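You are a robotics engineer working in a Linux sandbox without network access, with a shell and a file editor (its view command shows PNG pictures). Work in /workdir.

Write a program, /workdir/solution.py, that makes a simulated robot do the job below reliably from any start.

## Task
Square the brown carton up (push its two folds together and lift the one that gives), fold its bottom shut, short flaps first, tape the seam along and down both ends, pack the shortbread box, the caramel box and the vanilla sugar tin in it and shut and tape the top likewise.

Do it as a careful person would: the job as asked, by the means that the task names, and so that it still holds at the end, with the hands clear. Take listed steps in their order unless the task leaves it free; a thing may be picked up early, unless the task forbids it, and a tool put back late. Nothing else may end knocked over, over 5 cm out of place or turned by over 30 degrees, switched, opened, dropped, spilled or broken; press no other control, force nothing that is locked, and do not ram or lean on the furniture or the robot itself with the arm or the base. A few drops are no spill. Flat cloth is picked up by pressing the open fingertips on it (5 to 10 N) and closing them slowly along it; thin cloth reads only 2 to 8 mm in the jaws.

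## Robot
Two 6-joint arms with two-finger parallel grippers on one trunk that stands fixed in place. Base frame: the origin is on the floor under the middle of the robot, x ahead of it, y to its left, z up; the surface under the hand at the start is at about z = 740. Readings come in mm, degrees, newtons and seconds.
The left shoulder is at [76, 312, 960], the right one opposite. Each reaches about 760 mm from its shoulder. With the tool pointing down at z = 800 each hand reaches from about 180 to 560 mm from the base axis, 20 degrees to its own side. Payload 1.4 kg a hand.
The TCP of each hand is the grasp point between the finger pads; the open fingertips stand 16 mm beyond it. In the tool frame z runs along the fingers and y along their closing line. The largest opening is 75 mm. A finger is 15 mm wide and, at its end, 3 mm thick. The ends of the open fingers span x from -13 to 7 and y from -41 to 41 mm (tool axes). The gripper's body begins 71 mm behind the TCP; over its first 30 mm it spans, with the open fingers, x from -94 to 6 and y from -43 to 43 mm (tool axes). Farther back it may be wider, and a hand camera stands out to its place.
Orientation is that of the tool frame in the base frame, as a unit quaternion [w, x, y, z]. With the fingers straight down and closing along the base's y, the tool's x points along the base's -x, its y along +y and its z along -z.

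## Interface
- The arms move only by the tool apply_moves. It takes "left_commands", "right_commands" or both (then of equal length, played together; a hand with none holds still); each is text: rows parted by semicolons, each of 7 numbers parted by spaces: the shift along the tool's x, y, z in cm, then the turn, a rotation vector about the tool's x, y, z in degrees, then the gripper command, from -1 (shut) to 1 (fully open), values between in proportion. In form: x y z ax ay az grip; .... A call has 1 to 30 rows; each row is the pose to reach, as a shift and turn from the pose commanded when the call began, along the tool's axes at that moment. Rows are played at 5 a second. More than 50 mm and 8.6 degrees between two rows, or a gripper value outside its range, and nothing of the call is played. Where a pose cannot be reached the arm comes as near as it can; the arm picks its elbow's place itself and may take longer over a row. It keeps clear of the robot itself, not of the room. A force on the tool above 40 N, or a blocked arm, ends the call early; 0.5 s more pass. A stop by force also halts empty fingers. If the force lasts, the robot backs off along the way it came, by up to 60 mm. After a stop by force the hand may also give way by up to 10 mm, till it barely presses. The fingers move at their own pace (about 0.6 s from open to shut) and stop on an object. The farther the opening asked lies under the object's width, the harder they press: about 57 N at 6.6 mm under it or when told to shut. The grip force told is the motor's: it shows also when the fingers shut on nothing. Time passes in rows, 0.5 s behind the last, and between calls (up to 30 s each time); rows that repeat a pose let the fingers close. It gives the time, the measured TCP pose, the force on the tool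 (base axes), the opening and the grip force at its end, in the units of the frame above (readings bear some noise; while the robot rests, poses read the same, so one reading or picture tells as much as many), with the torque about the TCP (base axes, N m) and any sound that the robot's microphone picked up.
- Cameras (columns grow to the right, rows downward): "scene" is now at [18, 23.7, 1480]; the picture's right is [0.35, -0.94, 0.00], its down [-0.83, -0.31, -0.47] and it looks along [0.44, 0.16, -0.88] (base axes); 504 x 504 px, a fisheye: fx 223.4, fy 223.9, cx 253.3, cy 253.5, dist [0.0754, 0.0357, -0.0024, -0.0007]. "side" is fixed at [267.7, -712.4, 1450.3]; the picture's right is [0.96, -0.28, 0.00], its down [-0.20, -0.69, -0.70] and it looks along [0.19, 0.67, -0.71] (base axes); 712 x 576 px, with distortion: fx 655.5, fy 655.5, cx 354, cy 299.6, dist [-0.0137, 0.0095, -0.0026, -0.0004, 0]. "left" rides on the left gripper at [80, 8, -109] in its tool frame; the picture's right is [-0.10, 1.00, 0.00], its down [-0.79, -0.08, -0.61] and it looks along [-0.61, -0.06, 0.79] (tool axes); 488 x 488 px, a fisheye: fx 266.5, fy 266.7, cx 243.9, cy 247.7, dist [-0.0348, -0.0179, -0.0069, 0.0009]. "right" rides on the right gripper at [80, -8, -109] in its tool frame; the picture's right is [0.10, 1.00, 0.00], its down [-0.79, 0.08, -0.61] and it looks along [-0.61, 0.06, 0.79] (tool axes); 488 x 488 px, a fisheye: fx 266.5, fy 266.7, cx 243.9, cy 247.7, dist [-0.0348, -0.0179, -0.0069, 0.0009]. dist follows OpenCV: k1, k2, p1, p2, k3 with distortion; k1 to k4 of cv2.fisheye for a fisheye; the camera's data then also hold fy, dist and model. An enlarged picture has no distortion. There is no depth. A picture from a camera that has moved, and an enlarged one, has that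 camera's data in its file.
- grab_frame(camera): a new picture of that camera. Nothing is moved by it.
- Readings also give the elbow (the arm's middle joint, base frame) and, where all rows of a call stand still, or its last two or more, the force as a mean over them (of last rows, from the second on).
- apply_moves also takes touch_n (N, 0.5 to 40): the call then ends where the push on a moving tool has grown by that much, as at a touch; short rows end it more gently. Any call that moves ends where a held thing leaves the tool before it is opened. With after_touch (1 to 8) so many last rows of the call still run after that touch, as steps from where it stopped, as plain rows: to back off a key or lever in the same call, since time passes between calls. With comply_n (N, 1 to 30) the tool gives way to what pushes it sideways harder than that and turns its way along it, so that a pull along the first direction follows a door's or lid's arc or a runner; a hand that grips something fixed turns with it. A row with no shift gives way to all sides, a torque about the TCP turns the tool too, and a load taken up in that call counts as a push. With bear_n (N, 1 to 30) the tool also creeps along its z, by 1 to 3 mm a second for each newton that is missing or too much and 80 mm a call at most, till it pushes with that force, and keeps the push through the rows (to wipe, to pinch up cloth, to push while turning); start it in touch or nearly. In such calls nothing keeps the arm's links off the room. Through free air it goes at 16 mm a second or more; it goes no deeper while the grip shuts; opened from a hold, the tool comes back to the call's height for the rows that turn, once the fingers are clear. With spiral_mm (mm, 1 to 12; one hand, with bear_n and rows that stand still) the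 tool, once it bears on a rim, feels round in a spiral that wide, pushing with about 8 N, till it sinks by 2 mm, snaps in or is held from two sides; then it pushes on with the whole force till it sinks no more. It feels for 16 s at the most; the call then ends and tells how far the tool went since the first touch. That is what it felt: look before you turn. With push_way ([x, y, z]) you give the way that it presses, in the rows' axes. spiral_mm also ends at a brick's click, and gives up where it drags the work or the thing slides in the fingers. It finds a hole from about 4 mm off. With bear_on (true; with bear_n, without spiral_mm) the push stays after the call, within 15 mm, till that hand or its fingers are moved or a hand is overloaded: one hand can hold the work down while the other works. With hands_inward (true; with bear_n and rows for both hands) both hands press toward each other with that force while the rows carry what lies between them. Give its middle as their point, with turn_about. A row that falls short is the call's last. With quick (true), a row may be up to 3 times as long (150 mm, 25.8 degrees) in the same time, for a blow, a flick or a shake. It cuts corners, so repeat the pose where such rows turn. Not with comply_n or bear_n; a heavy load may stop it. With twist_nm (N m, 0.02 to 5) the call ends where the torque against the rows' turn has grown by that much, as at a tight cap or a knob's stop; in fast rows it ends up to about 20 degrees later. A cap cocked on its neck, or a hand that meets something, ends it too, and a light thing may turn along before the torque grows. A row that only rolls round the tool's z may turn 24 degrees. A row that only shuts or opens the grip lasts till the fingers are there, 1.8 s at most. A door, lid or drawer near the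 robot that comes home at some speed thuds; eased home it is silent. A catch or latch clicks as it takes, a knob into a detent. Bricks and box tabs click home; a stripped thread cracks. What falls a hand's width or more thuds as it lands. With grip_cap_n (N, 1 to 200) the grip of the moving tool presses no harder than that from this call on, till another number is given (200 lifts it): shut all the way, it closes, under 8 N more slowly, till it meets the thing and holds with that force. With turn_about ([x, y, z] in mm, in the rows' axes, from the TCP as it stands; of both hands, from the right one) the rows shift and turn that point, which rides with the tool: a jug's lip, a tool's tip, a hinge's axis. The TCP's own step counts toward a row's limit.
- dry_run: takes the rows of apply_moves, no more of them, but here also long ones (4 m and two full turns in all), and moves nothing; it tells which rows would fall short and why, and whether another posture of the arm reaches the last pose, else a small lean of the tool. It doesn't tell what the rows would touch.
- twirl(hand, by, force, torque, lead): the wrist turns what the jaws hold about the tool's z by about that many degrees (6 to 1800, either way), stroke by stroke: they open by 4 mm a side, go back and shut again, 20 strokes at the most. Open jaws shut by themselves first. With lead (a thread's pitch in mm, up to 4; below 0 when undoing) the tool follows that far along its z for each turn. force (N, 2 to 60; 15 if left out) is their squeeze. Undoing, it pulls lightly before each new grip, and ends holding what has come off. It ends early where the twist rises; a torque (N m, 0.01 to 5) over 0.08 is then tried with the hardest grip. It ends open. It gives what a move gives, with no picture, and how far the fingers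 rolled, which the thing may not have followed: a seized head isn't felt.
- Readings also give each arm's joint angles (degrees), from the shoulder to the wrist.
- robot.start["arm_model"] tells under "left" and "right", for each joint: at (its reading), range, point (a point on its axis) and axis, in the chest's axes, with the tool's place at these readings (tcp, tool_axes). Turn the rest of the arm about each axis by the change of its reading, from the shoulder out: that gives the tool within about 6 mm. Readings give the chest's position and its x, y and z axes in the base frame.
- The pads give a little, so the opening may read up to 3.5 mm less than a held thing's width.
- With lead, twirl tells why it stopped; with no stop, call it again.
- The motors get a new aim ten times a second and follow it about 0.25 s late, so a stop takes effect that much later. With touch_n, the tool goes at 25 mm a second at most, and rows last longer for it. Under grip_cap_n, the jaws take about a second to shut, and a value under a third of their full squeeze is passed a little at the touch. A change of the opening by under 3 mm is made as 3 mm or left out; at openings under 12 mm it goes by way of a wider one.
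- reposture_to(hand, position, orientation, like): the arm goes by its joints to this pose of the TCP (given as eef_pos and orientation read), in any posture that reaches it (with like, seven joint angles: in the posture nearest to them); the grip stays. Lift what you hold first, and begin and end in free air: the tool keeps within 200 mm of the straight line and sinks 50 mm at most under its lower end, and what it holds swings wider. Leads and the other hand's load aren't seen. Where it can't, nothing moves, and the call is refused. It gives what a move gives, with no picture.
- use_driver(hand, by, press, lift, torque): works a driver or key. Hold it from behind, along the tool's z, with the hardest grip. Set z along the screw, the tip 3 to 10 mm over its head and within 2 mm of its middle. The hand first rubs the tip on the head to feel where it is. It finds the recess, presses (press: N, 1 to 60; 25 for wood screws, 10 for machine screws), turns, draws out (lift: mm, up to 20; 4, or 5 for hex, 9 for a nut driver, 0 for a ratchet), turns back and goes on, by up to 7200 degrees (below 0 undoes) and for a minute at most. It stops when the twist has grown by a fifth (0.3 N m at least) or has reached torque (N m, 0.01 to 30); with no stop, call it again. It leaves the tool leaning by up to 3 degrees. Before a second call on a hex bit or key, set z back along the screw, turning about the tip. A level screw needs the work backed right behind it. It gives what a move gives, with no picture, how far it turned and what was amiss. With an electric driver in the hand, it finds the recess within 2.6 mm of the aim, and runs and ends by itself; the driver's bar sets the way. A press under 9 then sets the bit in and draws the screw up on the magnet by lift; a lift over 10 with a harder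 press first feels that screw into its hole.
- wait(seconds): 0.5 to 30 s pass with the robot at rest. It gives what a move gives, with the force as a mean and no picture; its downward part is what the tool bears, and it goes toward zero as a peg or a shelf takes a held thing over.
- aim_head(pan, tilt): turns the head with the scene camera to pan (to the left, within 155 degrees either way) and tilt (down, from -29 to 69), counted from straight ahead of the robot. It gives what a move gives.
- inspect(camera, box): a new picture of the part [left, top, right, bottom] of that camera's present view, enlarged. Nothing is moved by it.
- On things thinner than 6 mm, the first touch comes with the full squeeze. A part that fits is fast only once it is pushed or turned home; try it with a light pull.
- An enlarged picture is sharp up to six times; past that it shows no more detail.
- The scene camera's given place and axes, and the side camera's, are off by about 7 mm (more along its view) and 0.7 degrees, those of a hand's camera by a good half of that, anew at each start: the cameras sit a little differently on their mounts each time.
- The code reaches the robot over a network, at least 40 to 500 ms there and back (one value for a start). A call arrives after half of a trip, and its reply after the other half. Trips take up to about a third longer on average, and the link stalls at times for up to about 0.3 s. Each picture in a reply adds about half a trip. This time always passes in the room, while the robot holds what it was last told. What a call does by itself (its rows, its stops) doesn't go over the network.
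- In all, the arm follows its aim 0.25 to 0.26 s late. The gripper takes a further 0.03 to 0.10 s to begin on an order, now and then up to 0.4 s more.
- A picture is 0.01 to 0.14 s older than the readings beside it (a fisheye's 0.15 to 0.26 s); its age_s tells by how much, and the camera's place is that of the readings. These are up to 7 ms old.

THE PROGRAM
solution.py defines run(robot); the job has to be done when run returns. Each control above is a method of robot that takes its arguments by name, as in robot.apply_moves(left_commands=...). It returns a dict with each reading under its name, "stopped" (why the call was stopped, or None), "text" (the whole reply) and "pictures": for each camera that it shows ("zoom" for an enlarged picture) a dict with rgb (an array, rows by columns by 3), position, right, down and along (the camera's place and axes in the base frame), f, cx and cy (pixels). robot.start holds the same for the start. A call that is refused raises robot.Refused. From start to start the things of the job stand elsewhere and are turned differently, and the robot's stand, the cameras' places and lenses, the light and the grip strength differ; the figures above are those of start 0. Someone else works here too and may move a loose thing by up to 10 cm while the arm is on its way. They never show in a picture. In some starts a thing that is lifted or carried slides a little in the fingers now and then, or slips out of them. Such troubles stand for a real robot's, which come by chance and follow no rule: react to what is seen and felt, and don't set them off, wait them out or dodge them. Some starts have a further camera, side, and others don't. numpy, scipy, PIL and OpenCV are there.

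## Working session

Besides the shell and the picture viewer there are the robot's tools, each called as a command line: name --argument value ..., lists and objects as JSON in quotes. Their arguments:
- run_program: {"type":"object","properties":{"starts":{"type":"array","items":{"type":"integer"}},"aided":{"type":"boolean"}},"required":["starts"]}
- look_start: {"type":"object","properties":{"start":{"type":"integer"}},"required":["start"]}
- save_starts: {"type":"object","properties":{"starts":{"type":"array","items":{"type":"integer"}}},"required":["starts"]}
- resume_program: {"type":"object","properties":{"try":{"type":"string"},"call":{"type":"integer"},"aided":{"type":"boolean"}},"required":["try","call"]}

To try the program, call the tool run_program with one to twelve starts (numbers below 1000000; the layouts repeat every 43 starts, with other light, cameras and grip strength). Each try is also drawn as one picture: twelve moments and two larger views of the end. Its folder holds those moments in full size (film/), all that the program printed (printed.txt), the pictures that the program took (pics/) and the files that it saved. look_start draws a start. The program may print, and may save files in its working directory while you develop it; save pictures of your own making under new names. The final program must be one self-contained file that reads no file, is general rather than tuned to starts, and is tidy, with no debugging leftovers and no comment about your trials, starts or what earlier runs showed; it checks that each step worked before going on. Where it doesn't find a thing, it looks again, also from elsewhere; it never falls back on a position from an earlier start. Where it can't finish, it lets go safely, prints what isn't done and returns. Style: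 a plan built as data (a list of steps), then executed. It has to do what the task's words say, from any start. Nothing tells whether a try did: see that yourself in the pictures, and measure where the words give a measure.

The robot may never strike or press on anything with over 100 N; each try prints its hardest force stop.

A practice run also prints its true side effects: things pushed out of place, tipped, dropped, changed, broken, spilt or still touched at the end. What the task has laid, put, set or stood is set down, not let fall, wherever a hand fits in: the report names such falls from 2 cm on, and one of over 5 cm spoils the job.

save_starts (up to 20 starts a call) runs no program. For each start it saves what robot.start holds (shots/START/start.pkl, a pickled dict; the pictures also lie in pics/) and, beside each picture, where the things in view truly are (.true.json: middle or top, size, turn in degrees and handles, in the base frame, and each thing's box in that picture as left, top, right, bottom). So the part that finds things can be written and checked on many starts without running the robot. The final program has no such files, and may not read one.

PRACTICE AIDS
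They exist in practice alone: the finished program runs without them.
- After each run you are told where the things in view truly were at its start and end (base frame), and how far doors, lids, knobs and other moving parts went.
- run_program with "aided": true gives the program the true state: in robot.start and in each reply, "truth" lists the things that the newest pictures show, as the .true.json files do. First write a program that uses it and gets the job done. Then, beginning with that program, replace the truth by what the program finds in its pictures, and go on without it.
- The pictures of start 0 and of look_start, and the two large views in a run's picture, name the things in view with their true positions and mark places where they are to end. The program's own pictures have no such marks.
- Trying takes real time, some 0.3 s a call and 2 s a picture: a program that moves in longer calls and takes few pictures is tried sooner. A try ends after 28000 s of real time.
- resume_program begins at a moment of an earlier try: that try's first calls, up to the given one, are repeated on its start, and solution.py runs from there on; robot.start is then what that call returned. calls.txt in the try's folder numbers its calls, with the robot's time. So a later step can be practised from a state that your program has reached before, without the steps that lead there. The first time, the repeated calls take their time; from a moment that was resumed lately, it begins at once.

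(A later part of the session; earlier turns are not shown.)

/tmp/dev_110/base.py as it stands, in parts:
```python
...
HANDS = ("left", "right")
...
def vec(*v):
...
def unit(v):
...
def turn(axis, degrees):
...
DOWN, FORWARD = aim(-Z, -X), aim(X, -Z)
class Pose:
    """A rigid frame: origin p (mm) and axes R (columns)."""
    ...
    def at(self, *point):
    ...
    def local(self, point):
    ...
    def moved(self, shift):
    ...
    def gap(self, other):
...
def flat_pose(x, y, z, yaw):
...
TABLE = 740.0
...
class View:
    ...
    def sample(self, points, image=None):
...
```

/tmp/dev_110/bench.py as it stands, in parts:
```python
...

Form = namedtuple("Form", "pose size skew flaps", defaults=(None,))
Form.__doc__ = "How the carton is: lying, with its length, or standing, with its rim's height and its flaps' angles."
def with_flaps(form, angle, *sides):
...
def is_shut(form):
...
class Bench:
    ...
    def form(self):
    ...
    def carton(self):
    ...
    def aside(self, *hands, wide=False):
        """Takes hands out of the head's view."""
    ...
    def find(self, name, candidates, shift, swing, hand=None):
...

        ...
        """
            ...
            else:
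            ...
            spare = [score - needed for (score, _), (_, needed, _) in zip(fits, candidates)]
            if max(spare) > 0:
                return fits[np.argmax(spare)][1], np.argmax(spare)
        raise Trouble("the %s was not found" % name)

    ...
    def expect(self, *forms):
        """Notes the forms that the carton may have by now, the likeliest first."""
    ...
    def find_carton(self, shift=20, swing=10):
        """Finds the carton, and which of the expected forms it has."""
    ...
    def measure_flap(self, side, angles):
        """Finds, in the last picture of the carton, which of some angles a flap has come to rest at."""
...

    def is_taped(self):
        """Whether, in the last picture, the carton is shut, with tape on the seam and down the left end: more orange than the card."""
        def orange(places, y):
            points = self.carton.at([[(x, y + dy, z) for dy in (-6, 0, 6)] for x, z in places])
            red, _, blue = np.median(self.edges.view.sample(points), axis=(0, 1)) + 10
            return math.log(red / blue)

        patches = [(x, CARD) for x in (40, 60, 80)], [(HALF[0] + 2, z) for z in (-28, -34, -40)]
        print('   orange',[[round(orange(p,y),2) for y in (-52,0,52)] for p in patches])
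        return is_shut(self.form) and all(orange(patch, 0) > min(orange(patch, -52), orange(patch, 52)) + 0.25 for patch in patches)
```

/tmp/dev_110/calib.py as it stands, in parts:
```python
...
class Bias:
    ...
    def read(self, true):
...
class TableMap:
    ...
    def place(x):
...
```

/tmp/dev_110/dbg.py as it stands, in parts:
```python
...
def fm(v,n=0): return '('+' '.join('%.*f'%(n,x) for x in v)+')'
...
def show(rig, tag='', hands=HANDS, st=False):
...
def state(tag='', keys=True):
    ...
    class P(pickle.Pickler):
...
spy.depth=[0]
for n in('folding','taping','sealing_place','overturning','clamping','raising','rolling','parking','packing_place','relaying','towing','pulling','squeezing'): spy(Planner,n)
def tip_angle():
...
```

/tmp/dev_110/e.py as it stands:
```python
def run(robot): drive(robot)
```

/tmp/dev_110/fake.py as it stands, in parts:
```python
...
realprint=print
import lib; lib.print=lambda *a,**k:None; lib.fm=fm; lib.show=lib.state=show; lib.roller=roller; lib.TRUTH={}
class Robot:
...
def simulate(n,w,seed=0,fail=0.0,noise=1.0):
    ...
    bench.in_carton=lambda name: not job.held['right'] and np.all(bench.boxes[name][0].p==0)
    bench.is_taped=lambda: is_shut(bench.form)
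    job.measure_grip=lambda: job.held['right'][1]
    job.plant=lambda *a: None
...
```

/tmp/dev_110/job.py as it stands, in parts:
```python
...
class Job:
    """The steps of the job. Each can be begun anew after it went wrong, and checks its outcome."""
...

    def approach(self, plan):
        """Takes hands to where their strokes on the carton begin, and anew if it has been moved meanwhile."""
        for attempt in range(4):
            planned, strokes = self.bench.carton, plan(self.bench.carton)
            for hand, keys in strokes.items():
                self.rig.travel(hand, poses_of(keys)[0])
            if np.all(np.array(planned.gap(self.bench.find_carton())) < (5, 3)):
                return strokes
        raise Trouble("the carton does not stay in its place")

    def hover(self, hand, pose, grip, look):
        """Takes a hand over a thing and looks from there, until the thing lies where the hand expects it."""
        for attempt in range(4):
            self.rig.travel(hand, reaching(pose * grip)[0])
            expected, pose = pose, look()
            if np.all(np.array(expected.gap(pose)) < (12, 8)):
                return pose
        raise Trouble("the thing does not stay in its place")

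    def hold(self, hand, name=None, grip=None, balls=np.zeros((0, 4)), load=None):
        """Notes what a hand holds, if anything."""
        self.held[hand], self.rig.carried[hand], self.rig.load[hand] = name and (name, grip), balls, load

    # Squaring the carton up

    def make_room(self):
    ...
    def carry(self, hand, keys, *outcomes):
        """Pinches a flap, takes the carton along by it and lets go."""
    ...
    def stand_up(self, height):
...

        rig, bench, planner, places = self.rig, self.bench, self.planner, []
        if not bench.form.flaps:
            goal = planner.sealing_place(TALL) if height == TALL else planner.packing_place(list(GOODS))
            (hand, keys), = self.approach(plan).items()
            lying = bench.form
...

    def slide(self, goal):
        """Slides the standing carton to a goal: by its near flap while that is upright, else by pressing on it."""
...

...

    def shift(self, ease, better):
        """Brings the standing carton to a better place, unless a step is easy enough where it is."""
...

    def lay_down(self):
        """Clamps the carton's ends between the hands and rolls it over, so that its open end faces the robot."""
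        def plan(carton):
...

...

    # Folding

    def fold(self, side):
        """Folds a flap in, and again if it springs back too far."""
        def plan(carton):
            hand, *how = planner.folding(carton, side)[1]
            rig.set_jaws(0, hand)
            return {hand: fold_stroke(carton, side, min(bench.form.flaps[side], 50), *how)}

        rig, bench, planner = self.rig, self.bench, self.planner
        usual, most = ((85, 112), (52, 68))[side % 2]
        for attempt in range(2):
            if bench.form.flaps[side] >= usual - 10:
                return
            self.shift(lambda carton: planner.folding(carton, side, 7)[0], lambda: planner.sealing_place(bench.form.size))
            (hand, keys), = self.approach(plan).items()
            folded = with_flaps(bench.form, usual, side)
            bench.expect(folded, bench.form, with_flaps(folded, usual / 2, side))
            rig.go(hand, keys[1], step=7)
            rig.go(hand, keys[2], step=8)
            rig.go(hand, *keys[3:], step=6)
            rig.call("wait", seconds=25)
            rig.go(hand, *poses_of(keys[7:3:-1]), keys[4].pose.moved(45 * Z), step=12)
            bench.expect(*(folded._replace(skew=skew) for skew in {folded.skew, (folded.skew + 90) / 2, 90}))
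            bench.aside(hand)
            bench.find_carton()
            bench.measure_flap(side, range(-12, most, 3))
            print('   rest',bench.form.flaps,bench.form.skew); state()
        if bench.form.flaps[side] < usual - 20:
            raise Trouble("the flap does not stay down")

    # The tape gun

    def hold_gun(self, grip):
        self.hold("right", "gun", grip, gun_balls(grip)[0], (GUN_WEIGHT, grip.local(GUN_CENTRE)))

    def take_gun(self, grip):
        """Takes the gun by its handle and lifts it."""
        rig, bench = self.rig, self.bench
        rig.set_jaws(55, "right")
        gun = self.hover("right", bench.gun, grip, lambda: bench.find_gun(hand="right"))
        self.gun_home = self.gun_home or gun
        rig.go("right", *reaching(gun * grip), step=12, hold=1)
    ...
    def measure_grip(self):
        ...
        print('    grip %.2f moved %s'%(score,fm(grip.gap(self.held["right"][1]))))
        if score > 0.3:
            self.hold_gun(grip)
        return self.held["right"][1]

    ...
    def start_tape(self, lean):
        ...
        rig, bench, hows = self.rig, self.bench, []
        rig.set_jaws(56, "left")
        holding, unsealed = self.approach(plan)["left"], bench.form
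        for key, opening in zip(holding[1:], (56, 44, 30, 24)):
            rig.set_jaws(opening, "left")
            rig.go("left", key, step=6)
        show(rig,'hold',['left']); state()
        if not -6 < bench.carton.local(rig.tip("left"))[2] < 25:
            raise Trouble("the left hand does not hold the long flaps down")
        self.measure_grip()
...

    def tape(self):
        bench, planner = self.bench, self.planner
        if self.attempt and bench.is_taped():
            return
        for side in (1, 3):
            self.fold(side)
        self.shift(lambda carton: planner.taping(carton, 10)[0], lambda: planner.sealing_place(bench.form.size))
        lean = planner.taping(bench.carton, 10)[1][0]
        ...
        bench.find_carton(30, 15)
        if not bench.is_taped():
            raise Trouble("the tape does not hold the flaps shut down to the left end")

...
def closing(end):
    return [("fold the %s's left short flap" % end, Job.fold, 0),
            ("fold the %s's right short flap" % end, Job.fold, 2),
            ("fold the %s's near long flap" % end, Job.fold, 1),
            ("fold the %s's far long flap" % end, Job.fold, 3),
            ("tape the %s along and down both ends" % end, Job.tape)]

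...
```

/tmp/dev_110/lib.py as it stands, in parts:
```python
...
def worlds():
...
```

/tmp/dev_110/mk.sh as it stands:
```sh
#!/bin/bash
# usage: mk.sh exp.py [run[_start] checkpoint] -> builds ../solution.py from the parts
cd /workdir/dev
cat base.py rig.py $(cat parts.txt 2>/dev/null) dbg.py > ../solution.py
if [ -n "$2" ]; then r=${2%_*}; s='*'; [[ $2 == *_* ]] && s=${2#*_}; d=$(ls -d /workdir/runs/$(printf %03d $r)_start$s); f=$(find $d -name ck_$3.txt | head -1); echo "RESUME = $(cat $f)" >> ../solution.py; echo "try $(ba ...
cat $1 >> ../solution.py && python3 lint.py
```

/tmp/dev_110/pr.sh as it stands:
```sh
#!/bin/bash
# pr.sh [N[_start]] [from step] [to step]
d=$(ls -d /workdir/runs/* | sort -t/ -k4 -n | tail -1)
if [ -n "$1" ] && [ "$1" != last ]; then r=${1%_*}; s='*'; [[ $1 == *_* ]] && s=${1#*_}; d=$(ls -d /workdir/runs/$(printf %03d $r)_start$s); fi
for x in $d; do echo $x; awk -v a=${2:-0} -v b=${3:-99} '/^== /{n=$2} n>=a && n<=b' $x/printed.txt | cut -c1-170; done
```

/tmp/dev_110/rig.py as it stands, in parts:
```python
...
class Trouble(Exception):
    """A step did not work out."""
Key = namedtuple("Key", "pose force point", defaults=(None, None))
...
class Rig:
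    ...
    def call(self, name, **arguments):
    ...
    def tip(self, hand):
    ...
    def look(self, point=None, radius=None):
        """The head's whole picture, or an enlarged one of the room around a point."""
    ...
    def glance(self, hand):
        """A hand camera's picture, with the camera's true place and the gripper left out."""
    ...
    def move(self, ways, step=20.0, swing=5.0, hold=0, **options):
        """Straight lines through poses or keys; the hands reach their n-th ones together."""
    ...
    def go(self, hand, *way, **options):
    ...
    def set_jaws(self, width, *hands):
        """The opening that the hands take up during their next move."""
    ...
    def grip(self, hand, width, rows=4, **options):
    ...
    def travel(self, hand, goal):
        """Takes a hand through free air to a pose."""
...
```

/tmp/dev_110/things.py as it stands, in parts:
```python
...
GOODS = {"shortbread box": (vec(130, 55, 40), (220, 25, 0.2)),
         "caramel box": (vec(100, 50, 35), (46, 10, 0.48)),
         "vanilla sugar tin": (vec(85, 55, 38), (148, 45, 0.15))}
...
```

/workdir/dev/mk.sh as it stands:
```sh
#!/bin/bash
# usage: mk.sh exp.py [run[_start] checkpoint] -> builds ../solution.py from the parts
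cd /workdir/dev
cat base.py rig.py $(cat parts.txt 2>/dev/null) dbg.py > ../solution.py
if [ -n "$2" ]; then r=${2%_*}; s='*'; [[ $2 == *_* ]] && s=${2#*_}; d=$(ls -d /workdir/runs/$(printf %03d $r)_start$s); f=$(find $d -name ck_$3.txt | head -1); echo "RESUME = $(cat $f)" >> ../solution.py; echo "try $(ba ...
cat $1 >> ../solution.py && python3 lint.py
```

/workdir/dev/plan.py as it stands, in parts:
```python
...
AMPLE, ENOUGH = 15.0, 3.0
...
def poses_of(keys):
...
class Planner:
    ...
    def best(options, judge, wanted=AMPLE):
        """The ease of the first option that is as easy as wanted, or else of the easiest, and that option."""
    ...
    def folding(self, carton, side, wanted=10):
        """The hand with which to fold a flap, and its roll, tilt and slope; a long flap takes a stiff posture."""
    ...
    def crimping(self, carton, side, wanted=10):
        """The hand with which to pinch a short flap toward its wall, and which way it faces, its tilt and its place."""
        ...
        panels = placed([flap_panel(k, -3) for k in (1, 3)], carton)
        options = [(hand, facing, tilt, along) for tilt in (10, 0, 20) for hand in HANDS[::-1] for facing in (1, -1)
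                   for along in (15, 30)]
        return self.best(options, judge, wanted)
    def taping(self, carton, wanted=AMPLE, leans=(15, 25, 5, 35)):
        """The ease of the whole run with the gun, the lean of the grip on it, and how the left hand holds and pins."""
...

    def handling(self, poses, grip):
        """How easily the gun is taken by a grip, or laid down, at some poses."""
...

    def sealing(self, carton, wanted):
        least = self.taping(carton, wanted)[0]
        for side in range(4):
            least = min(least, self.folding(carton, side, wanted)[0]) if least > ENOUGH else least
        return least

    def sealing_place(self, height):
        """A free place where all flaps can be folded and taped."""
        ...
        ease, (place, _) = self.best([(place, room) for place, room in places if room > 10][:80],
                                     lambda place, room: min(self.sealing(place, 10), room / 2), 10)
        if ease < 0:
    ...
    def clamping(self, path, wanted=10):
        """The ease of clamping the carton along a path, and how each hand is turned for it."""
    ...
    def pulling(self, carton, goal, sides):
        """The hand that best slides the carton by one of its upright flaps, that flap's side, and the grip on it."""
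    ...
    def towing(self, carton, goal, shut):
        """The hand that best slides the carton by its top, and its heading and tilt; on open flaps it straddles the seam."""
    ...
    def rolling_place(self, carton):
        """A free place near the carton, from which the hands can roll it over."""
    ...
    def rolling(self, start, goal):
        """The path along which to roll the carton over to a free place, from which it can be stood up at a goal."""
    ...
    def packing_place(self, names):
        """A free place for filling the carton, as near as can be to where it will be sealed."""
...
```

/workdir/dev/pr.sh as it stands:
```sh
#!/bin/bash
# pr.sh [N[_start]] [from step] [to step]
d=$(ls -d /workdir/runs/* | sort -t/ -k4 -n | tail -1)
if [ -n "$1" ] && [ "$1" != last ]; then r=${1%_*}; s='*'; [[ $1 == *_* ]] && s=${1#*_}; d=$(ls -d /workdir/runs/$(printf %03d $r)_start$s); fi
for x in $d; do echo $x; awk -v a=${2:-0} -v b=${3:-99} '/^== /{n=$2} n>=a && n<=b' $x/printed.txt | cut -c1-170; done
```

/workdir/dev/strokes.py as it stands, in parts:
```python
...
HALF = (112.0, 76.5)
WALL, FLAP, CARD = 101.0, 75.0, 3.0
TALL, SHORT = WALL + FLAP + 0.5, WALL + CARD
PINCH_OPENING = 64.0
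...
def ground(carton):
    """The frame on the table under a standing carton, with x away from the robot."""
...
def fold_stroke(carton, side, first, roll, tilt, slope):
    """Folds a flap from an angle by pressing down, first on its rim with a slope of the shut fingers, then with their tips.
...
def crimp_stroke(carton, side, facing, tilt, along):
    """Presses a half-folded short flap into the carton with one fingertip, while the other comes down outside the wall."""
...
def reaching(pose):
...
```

```bash
cd /workdir/dev; cat > sub.py <<'EOF'
def sub(f,a,b,n=1):
    f='/workdir/dev/'+f; s=open(f).read(); assert s.count(a)>=1,(f,a); assert n==0 or s.count(a)==n,(f,a,s.count(a)); open(f,'w').write(s.replace(a,b))
def between(f,a,b,new):
    f='/workdir/dev/'+f; s=open(f).read(); assert s.count(a)==1,(a,s.count(a)); i=s.index(a); j=s.index(b,i+1); open(f,'w').write(s[:i]+new+s[j:])
EOF
python3 - <<'EOF'
from sub import *
sub('plan.py','''for tilt in (10, 0, 20) for hand in HANDS[::-1] for facing in (1, -1)
                   for along in (15, 30)]''','''for tilt in (10, 20, 0, 30) for hand in HANDS[::-1] for facing in (1, -1)
                   for along in (15, 30, 0)]''')
sub('plan.py','''    def sealing(self, carton, wanted):
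        least = self.taping(carton, wanted)[0]
        for side in range(4):
            least = min(least, self.folding(carton, side, wanted)[0]) if least > ENOUGH else least
        return least
''','''    def sealing(self, carton, sides=range(4), wanted=10):
        """The ease of folding some flaps and of taping, at one place."""
        least = self.taping(carton, wanted)[0]
        for side in sides:
            least = min(least, self.folding(carton, side, wanted)[0]) if least > ENOUGH else least
        return least
''')
sub('plan.py','self.sealing(place, 10)','self.sealing(place)')
between('job.py','    def approach(self, plan):','    def hold(self, hand','''    def approach(self, plan):
        """Takes hands to where their strokes on the carton begin, and anew if it has been moved meanwhile."""
        def go_there():
            for hand, keys in strokes.items():
                self.rig.travel(hand, poses_of(keys)[0])

        for attempt in range(4):
            planned, strokes = self.bench.carton, plan(self.bench.carton)
            go_there()
            if np.all(np.array(planned.gap(self.bench.find_carton())) < (5, 3)):
                go_there()
                return strokes
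        raise Trouble("the carton does not stay in its place")

    def hover(self, hand, pose, grip, look):
        """Takes a hand over a thing and looks from there, until the thing lies where the hand expects it."""
        for attempt in range(4):
            self.rig.travel(hand, reaching(pose * grip)[0])
            expected, pose = pose, look()
            if np.all(np.array(expected.gap(pose)) < (12, 8)):
                self.rig.travel(hand, reaching(pose * grip)[0])
                return pose
        raise Trouble("the thing does not stay in its place")

''')
between('job.py','    def slide(self, goal):','    def shift(self','''    def tow(self, hand, keys, goal):
        """Presses on the carton and slides it; the soft arm is led on by as much as it lags."""
        rig, bench = self.rig, self.bench
        rig.go(hand, *keys[1:3], step=7)
        wanted = rig.tip(hand) + goal.p - bench.carton.p
        bench.expect(bench.form._replace(pose=goal), bench.form)
        rig.go(hand, keys[3], step=7)
        for attempt in range(3):
            lag = (wanted - rig.tip(hand)) * (1, 1, 0)
            print('   tow lag',fm(lag)); show(rig,'tow',[hand],True)
            if np.linalg.norm(lag) < 5:
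                break
            rig.go(hand, rig.sent[hand].moved(min(15, np.linalg.norm(lag)) * unit(lag)), step=5)
        here = Pose(rig.pose(hand).p, keys[3].pose.R)
        rig.go(hand, Key(here, -8 * Z), here.moved(35 * Z), here.moved(75 * Z), step=9)

    def slide(self, goal):
        """Slides the standing carton to a goal: by a long flap while one is upright, else by pressing on it."""
        def plan(carton):
            ease, (hand, *how) = planner.pulling(carton, goal, upright) if upright else planner.towing(carton, goal, is_shut(bench.form))
            if ease < -2:
                raise Trouble("the carton is out of reach")
            rig.set_jaws(PINCH_OPENING, hand)
            return {hand: (pull_stroke if upright else tow_stroke)(carton, goal, *how)}

        rig, bench, planner = self.rig, self.bench, self.planner
        upright = [side for side in (1, 3) if bench.form.flaps[side] < 20]
        (hand, keys), = self.approach(plan).items()
        if upright:
            self.carry(hand, keys, bench.form._replace(pose=goal), bench.form)
        else:
            self.tow(hand, keys, goal)
        bench.aside(hand)
        bench.find_carton(30, 15)

''')
between('job.py','    def fold(self, side):','    # The tape gun','''    def fold(self, side):
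        """Folds a flap in, and again if it springs back too far."""
        def plan(carton):
            hand, *how = planner.folding(carton, side)[1]
            rig.set_jaws(0, hand)
            return {hand: fold_stroke(carton, side, min(bench.form.flaps[side], 50), *how)}

        def ease(carton):
            return planner.sealing(carton, range(side, 4, 2)) if side % 2 else planner.folding(carton, side, 7)[0]

        rig, bench, planner = self.rig, self.bench, self.planner
        usual, most, seconds = ((62, 100, 0.5), (53, 68, 25))[side % 2]
        for attempt in range(2):
            if bench.form.flaps[side] >= 50:
                return
            self.shift(ease, lambda: planner.sealing_place(bench.form.size))
            (hand, keys), = self.approach(plan).items()
            folded = with_flaps(bench.form, usual, side)
            bench.expect(folded, bench.form, with_flaps(folded, usual / 2, side))
            rig.go(hand, keys[1], step=7)
            rig.go(hand, keys[2], step=8)
            rig.go(hand, *keys[3:], step=6)
            rig.call("wait", seconds=seconds)
            show(rig,'folded',[hand],True)
            rig.go(hand, *poses_of(keys[7:3:-1]), keys[4].pose.moved(45 * Z), step=12)
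            bench.expect(*(folded._replace(skew=skew) for skew in {folded.skew, (folded.skew + 90) / 2, 90}))
            bench.aside(hand)
            bench.find_carton()
            bench.measure_flap(side, range(-12, most, 2))
            print('   rest',bench.form.flaps,bench.form.skew); state()
        if bench.form.flaps[side] < 45:
            raise Trouble("the flap does not stay down")

    def crimp(self, side):
        """Pinches a folded short flap far in, so that it stays level: one that stands proud jams the long flaps."""
        def plan(carton):
            hand, *how = planner.crimping(carton, side)[1]
            rig.set_jaws(75, hand)
            return {hand: crimp_stroke(carton, side, *how)}

        rig, bench, planner = self.rig, self.bench, self.planner
        self.shift(lambda carton: planner.crimping(carton, side)[0] + 3, lambda: planner.sealing_place(bench.form.size))
        (hand, keys), = self.approach(plan).items()
        bench.expect(with_flaps(bench.form, 87, side), bench.form)
        rig.go(hand, *keys[1:3], step=7)
        show(rig,'level',[hand],True)
        rig.set_jaws(56, hand)
        rig.go(hand, keys[3], step=6)
        show(rig,'deep',[hand],True)
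        for share in (1.0, 0.58, 0.58):
            depth = -bench.carton.local(rig.tip(hand))[2]
            rig.grip(hand, np.clip(share * depth + 1, 13, 45), grip_cap_n=18)
            print('   d %.0f gf %.0f'%(depth,rig.now[hand+'_gripper_force']),end=''); show(rig,'',[hand],True)
        opening = rig.opening(hand)
        rig.call("wait", seconds=10)
        rig.grip(hand, 56, grip_cap_n=200)
        rig.go(hand, *poses_of(keys[2::-1]), step=12)
        bench.aside(hand)
        bench.find_carton()
        bench.measure_flap(side, range(40, 112, 3))
        print('   rest',bench.form.flaps,bench.form.skew); state()
        if depth < 0.8 * opening or bench.form.flaps[side] < 72:
            raise Trouble("the flap does not stay level")

''')
sub('job.py','''            ("fold the %s's right short flap" % end, Job.fold, 2),
''','''            ("fold the %s's right short flap" % end, Job.fold, 2),
            ("pinch the %s's left short flap level" % end, Job.crimp, 0),
            ("pinch the %s's right short flap level" % end, Job.crimp, 2),
''')
sub('job.py','if score > 0.3:\n            self.hold_gun','if score > 0.5:\n            self.hold_gun')
sub('job.py','''        rig.set_jaws(56, "left")
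''','''        rig.set_jaws(70, "left")
''')
sub('job.py','(56, 44, 30, 24)','(70, 64, 44, 24)')
sub('job.py','''        show(rig,'hold',['left']); state()
        if not -6 < bench.carton.local(rig.tip("left"))[2] < 25:
''','''        show(rig,'hold',['left']); state(); print('   at',fm(bench.carton.local(rig.tip("left"))))
        _, across, height = bench.carton.local(rig.tip("left"))
        if abs(across) > 9 or not -8 < height < 10:
''')
sub('dbg.py',"for n in('folding',","for n in('crimping','folding',")
EOF
echo 'def run(robot): drive(robot,5,12)' > e.py; ./mk.sh e.py 110_14 5
```

```text
try 110_start14 call 128
built
```

```bash
cd /workdir/dev; ls ../runs/110_start0/pics | grep png | tail -22 | tr '\n' ' '; ./pr.sh 110_0 9 9 | grep "roll\|heard\|grip"; python3 - <<'EOF'
import glob
from PIL import Image
fs=sorted(glob.glob('/workdir/runs/110_start0/pics/*.png'))
print([f[-14:] for f in fs if 'zoom' in f][20:40])
EOF
```

```text
480_zoom.png 482_zoom.png 490_zoom.png 492_zoom.png 499_zoom.png 501_zoom.png 509_zoom.png 511_zoom.png 513_zoom.png 517_zoom.png 518_zoom.png 522_right.png 529_zoom.png 535_right.png 542_right.png 549_right.png 560_right.png 566_zoom.png 567_zoom.png 570_right.png 576_right.png 583_zoom.png     grip 0.18 moved (8 7)
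    grip 0.70 moved (3 1)
   roll (-123, -5, 105, 5, 0) rr roller(-120 4 -11) slant 107 F(-8 -2 -5)
   roll (-55, 16, 80, 1, 7) rrr roller(-48 2 15) slant 81 F(-1 -1 4)
    grip 0.68 moved (0 0)
   roll (95, 16, 38, 1, 7) rrrrrrr roller(96 1 14) slant 39 F(-3 1 1)
    grip 0.71 moved (0 0)
   roll (123, 6, 38, 0, 2)  roller(130 -1 -1) slant 39 F(1 -2 -4)
   roll (123, -8, 38, -7, 0) r roller(103 15 -2) slant 34 F(6 1 -3)
   roll (123, -58, 38, -7, 1) r roller(102 19 -56) slant 34 F(6 1 -3)
   ! 221 heard: snap
   roll (123, -58, 57, -5, 0) s roller(108 5 -53) slant 54 F(7 1 -2)
   roll (160, 40, 55, 0, 0)  roller(159 -1 39) slant 55 F(-2 0 -6)
    grip 0.71 moved (0 0)
['s/185_zoom.png', 's/187_zoom.png', 's/196_zoom.png', 's/198_zoom.png', 's/207_zoom.png', 's/208_zoom.png', 's/234_zoom.png', 's/238_zoom.png', 's/277_zoom.png', 's/279_zoom.png', 's/284_zoom.png', 's/286_zoom.png', 's/289_zoom.png', 's/295_zoom.png', 's/298_zoom.png', 's/305_zoom.png', 's/307_zoom.png', 's/329_zoom.png', 's/338_zoom.png', 's/340_zoom.png']
```

```bash
cd /workdir/dev; ./sheet.py 110_0 277,566,535,542,549,583 3 500; cp /tmp/a.png /tmp/b.png
```

```text
/workdir/runs/110_start0 6 (1500, 1000)
```

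View /tmp/b.png

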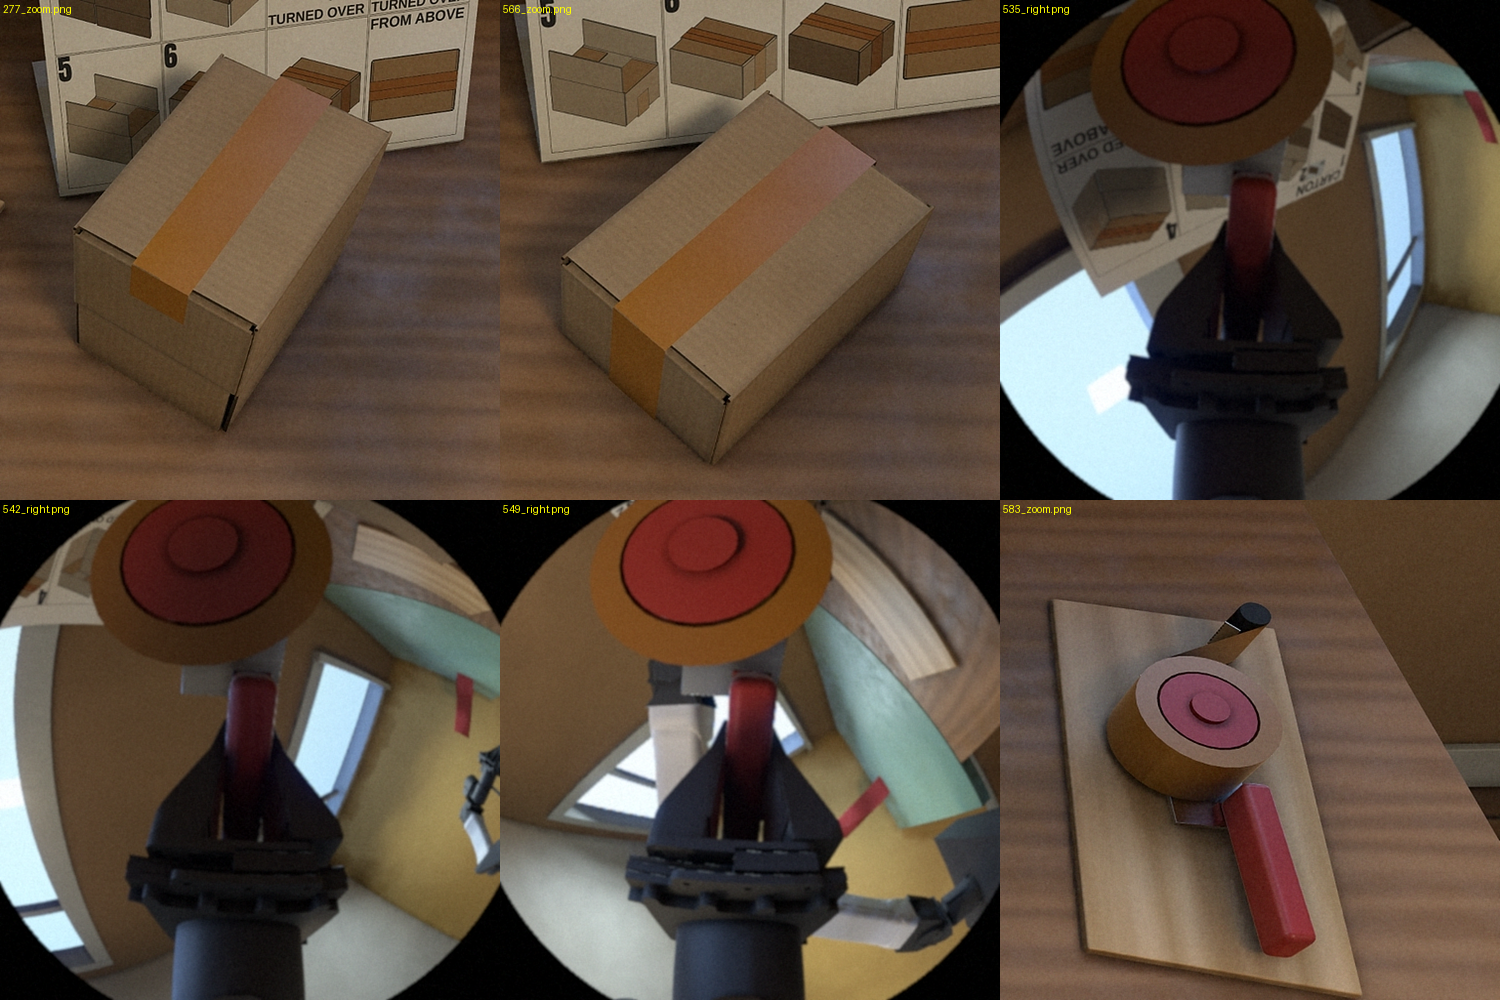

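```bash
cd /workdir/dev; python3 - <<'EOF'
from sub import *
s=open('bench.py').read(); i=s.index('    def is_taped(self):')
open('bench.py','w').write(s[:i]+'''    def shows_tape(self, view, places):
        """Whether a picture shows tape at some places along and over the seam's line: more orange than the card beside it."""
        def orange(y):
            points = self.carton.at([[(x, y + dy, z) for dy in (-6, 0, 6)] for x, z in places])
            red, _, blue = np.median(view.sample(points), axis=(0, 1)) + 10
            return math.log(red / blue)

        print('   orange',[round(orange(y),2) for y in (-52,0,52)])
        return orange(0) > min(orange(-52), orange(52)) + 0.2

    def tell_way_up(self):
        """Tells, by the tape on its seam, whether the standing carton has its shut bottom up or its open top."""
        x, y, _ = self.carton.p
        self.expect(Form(flat_pose(x, y, TABLE + TALL, self.carton.yaw), TALL, 90, (90,) * 4))
        if not self.shows_tape(self.edges.view, SEAM):
            self.expect(Form(self.carton.moved((SHORT - TALL) * Z), SHORT, 90, (0,) * 4))
''')
sub('bench.py','''Form = namedtuple(''','''SEAM = [(x, CARD) for x in (40, 60, 80)]
LEFT_END, RIGHT_END = ([(s * (HALF[0] + 2), z) for z in (-28, -34, -40)] for s in (1, -1))

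Form = namedtuple(''')
sub('bench.py','''            if max(spare) > 0:
''','''            if max(spare) > (0 if attempt or hand else 0.03):
''')
sub('plan.py','''    def handling(self, poses, grip):''','''    def viewing(self, carton):
        """A pose from which the right hand's camera sees the carton's right end."""
        poses = [Pose(carton.at(x, y, 0) * (1, 1, 0) + (TABLE + 135) * Z, carton.R @ turn(Z, heading) @ turn(Y, -15) @ DOWN)
                 for x in (-230, -200, -170) for y in (120, 160, 200) for heading in [-math.degrees(math.atan2(y, -x - HALF[0]))]]
        return self.best(zip(poses), lambda pose: self.ease("right", [pose], 55, ignore=()), 8)[1][0]

    def handling(self, poses, grip):''')
sub('job.py','''    def tape(self):
        bench, planner = self.bench, self.planner
        if self.attempt and bench.is_taped():
            return
''','''    def is_taped(self):
        """Whether the carton is shut, with tape on the seam and down both ends."""
        rig, bench = self.rig, self.bench
        if not is_shut(bench.form) or not all(bench.shows_tape(bench.edges.view, places) for places in (SEAM, LEFT_END)):
            return False
        rig.travel("right", self.planner.viewing(bench.carton))
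        view = rig.glance("right")
        bench.aside("right", wide=True)
        side(rig,bench.carton.at(-100,0,-40),200)
        return bench.shows_tape(view, RIGHT_END) or True

    def tape(self):
        bench, planner = self.bench, self.planner
        if self.attempt and self.is_taped():
            return
''')
sub('job.py','''        if not bench.is_taped():
            raise Trouble("the tape does not hold the flaps shut down to the left end")''','''        if not self.is_taped():
            raise Trouble("the tape does not run along the seam and down both ends")''')
sub('job.py','''        for side in (1, 3):
            self.fold(side)
''','''        for long_side in (1, 3):
            self.fold(long_side)
''')
between('job.py','''        if not bench.form.flaps:
            return
        self.shift(lambda carton: planner.clamping(''','    # Folding','''        if self.attempt and bench.form.flaps:
            bench.tell_way_up()
        if not is_shut(bench.form):
            return
        self.shift(lambda carton: planner.clamping(rolling(ground(carton), ground(carton), 65)[:2])[0],
                   lambda: planner.rolling_place(bench.carton))
        place, follow = planner.rolling(ground(bench.carton), planner.packing_place(list(GOODS)))[1]
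        rig.set_jaws(0, *HANDS)
        strokes = self.approach(plan)
        upright = Form(flat_pose(*place.p[:2], TABLE + SHORT, place.yaw + 90), SHORT, 90, (0,) * 4)
        bench.expect(Form(place, TALL + CARD, 90), upright, bench.form)
        rig.move(strokes, step=8)
        bench.aside(*HANDS)
        bench.find_carton(35, 12)
        if bench.form.flaps:
            bench.tell_way_up()
        if is_shut(bench.form):
            raise Trouble("the carton has not rolled over")

''')
sub('job.py','''        """Clamps the carton's ends between the hands and rolls it over, so that its open end faces the robot."""''','''        """Clamps the carton's ends between the hands and rolls it over: its open end then faces the robot, or is up."""''')
sub('job.py','''        rig, bench, planner, places = self.rig, self.bench, self.planner, []
        if not bench.form.flaps:''','''        rig, bench, planner, places = self.rig, self.bench, self.planner, []
        if not bench.form.flaps:''')
EOF
cat > t.py <<'EOF'
from lib import *
W=worlds()
for n in (0,2,14,9):
  p=planner(W[n])
  for H in (TALL,SHORT):
    for c in ((450,-150,130),(498,-135,145)):
      C=flat_pose(*c[:2],TABLE+H,c[2]); p.bench.boxes['carton']=(C.along(0,0,-H/2),vec(112,77,H/2)); P=p.viewing(C); cam=P.at(80,-8,-109); d=C.at(-114,0,-34)-cam
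      print(n,H,c,P,'%.0f'%p.ease('right',[P],55,ignore=()),'graze %.0f'%math.degrees(math.asin(unit(d)@C.R[:,0])),'offaxis %.0f'%math.degrees(math.acos(unit(d)@P.R@vec(-.61,.06,.79))))
EOF
python3 t.py
```

```text
0 176.5 (450, -150, 130) [505.9 -403.3 875.0 | x -0.09 -0.96 -0.26 | z 0.02 0.26 -0.97] 15 graze 44 offaxis 22
0 176.5 (498, -135, 145) [545.5 -363.6 875.0 | x -0.25 -0.93 -0.26 | z 0.07 0.25 -0.97] 12 graze 20 offaxis 22
0 104.0 (450, -150, 130) [505.9 -403.3 875.0 | x -0.09 -0.96 -0.26 | z 0.02 0.26 -0.97] 15 graze 39 offaxis 9
0 104.0 (498, -135, 145) [545.5 -363.6 875.0 | x -0.25 -0.93 -0.26 | z 0.07 0.25 -0.97] 12 graze 19 offaxis 9
2 176.5 (450, -150, 130) [505.9 -403.3 875.0 | x -0.09 -0.96 -0.26 | z 0.02 0.26 -0.97] 15 graze 44 offaxis 22
2 176.5 (498, -135, 145) [545.5 -363.6 875.0 | x -0.25 -0.93 -0.26 | z 0.07 0.25 -0.97] 12 graze 20 offaxis 22
2 104.0 (450, -150, 130) [505.9 -403.3 875.0 | x -0.09 -0.96 -0.26 | z 0.02 0.26 -0.97] 15 graze 39 offaxis 9
2 104.0 (498, -135, 145) [545.5 -363.6 875.0 | x -0.25 -0.93 -0.26 | z 0.07 0.25 -0.97] 12 graze 19 offaxis 9
14 176.5 (450, -150, 130) [505.9 -403.3 875.0 | x -0.09 -0.96 -0.26 | z 0.02 0.26 -0.97] 15 graze 44 offaxis 22
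14 176.5 (498, -135, 145) [545.5 -363.6 875.0 | x -0.25 -0.93 -0.26 | z 0.07 0.25 -0.97] 12 graze 20 offaxis 22
14 104.0 (450, -150, 130) [505.9 -403.3 875.0 | x -0.09 -0.96 -0.26 | z 0.02 0.26 -0.97] 15 graze 39 offaxis 9
14 104.0 (498, -135, 145) [545.5 -363.6 875.0 | x -0.25 -0.93 -0.26 | z 0.07 0.25 -0.97] 12 graze 19 offaxis 9
9 176.5 (450, -150, 130) [505.9 -403.3 875.0 | x -0.09 -0.96 -0.26 | z 0.02 0.26 -0.97] 15 graze 44 offaxis 22
9 176.5 (498, -135, 145) [545.5 -363.6 875.0 | x -0.25 -0.93 -0.26 | z 0.07 0.25 -0.97] 12 graze 20 offaxis 22
9 104.0 (450, -150, 130) [505.9 -403.3 875.0 | x -0.09 -0.96 -0.26 | z 0.02 0.26 -0.97] 15 graze 39 offaxis 9
9 104.0 (498, -135, 145) [545.5 -363.6 875.0 | x -0.25 -0.93 -0.26 | z 0.07 0.25 -0.97] 12 graze 19 offaxis 9
```

```bash
cd /workdir/dev; python3 - <<'EOF'
from sub import *
sub('fake.py',"    bench.is_taped=lambda: is_shut(bench.form)\n","    bench.shows_tape=lambda view,places: is_shut(bench.form); bench.edges=Robot; Robot.view=None; rig.glance=lambda h:None; rig.now['left_gripper_force']=0\n")
sub('fake.py',"lib.TRUTH={}","lib.TRUTH={}; lib.side=show")
EOF
echo 'def run(robot): drive(robot)' > e.py; ./mk.sh e.py; time timeout 550 python3 fake.py 0 0 0 2 4 14 9 13
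```

```text
built
0 motion 1119 s; cpu 2:1 3:0 4:1 5:0 6:0 7:0 8:0 9:1 10:1 11:1 12:4s 13:3 14:1 15:1 16:1 17:0 18:0 19:0 20:0 21:1 22:0 23:1 24:0 25:0
4 motion 1097 s; cpu 2:1 3:0 4:1 5:0 6:0 7:0 8:0 9:1 10:0 11:1 12:37 13:6 14:1 15:1 16:1 17:0 18:0 19:0 20:0 21:1 22:0 23:1 24:0 25:0
2 motion 1154 s; cpu 2:2 3:0 4:1 5:0 6:0 7:0 8:0 9:1 10:1 11:2 12:43s 13:11 14:1 15:1 16:0 17:0 18:0 19:0 20:0 21:7sss 22:0 23:1 24:0 25:0
14 motion 1118 s; cpu 2:1 3:0 4:1 5:0 6:0 7:0 8:0 9:1 10:0 11:1 12:10s 13:3 14:1 15:1 16:1 17:0 18:0 19:0 20:0 21:1 22:0 23:1 24:1 25:0
9 motion 1152 s; cpu 2:1 3:0 4:5 5:0 6:0 7:0 8:0 9:4s 10:0 11:1 12:27s 13:4 14:0 15:0 16:0 17:0 18:0 19:0 20:0 21:0 22:0 23:1 24:0 25:0
13 motion 1168 s; cpu 2:1 3:0 4:1 5:0 6:0 7:0 8:0 9:2s 10:1 11:1 12:18s 13:9 14:1 15:1 16:0 17:0 18:0 19:0 20:0 21:0 22:0 23:1 24:0 25:0
real	2m12.133s
user	4m12.595s
sys	0m1.864s
```

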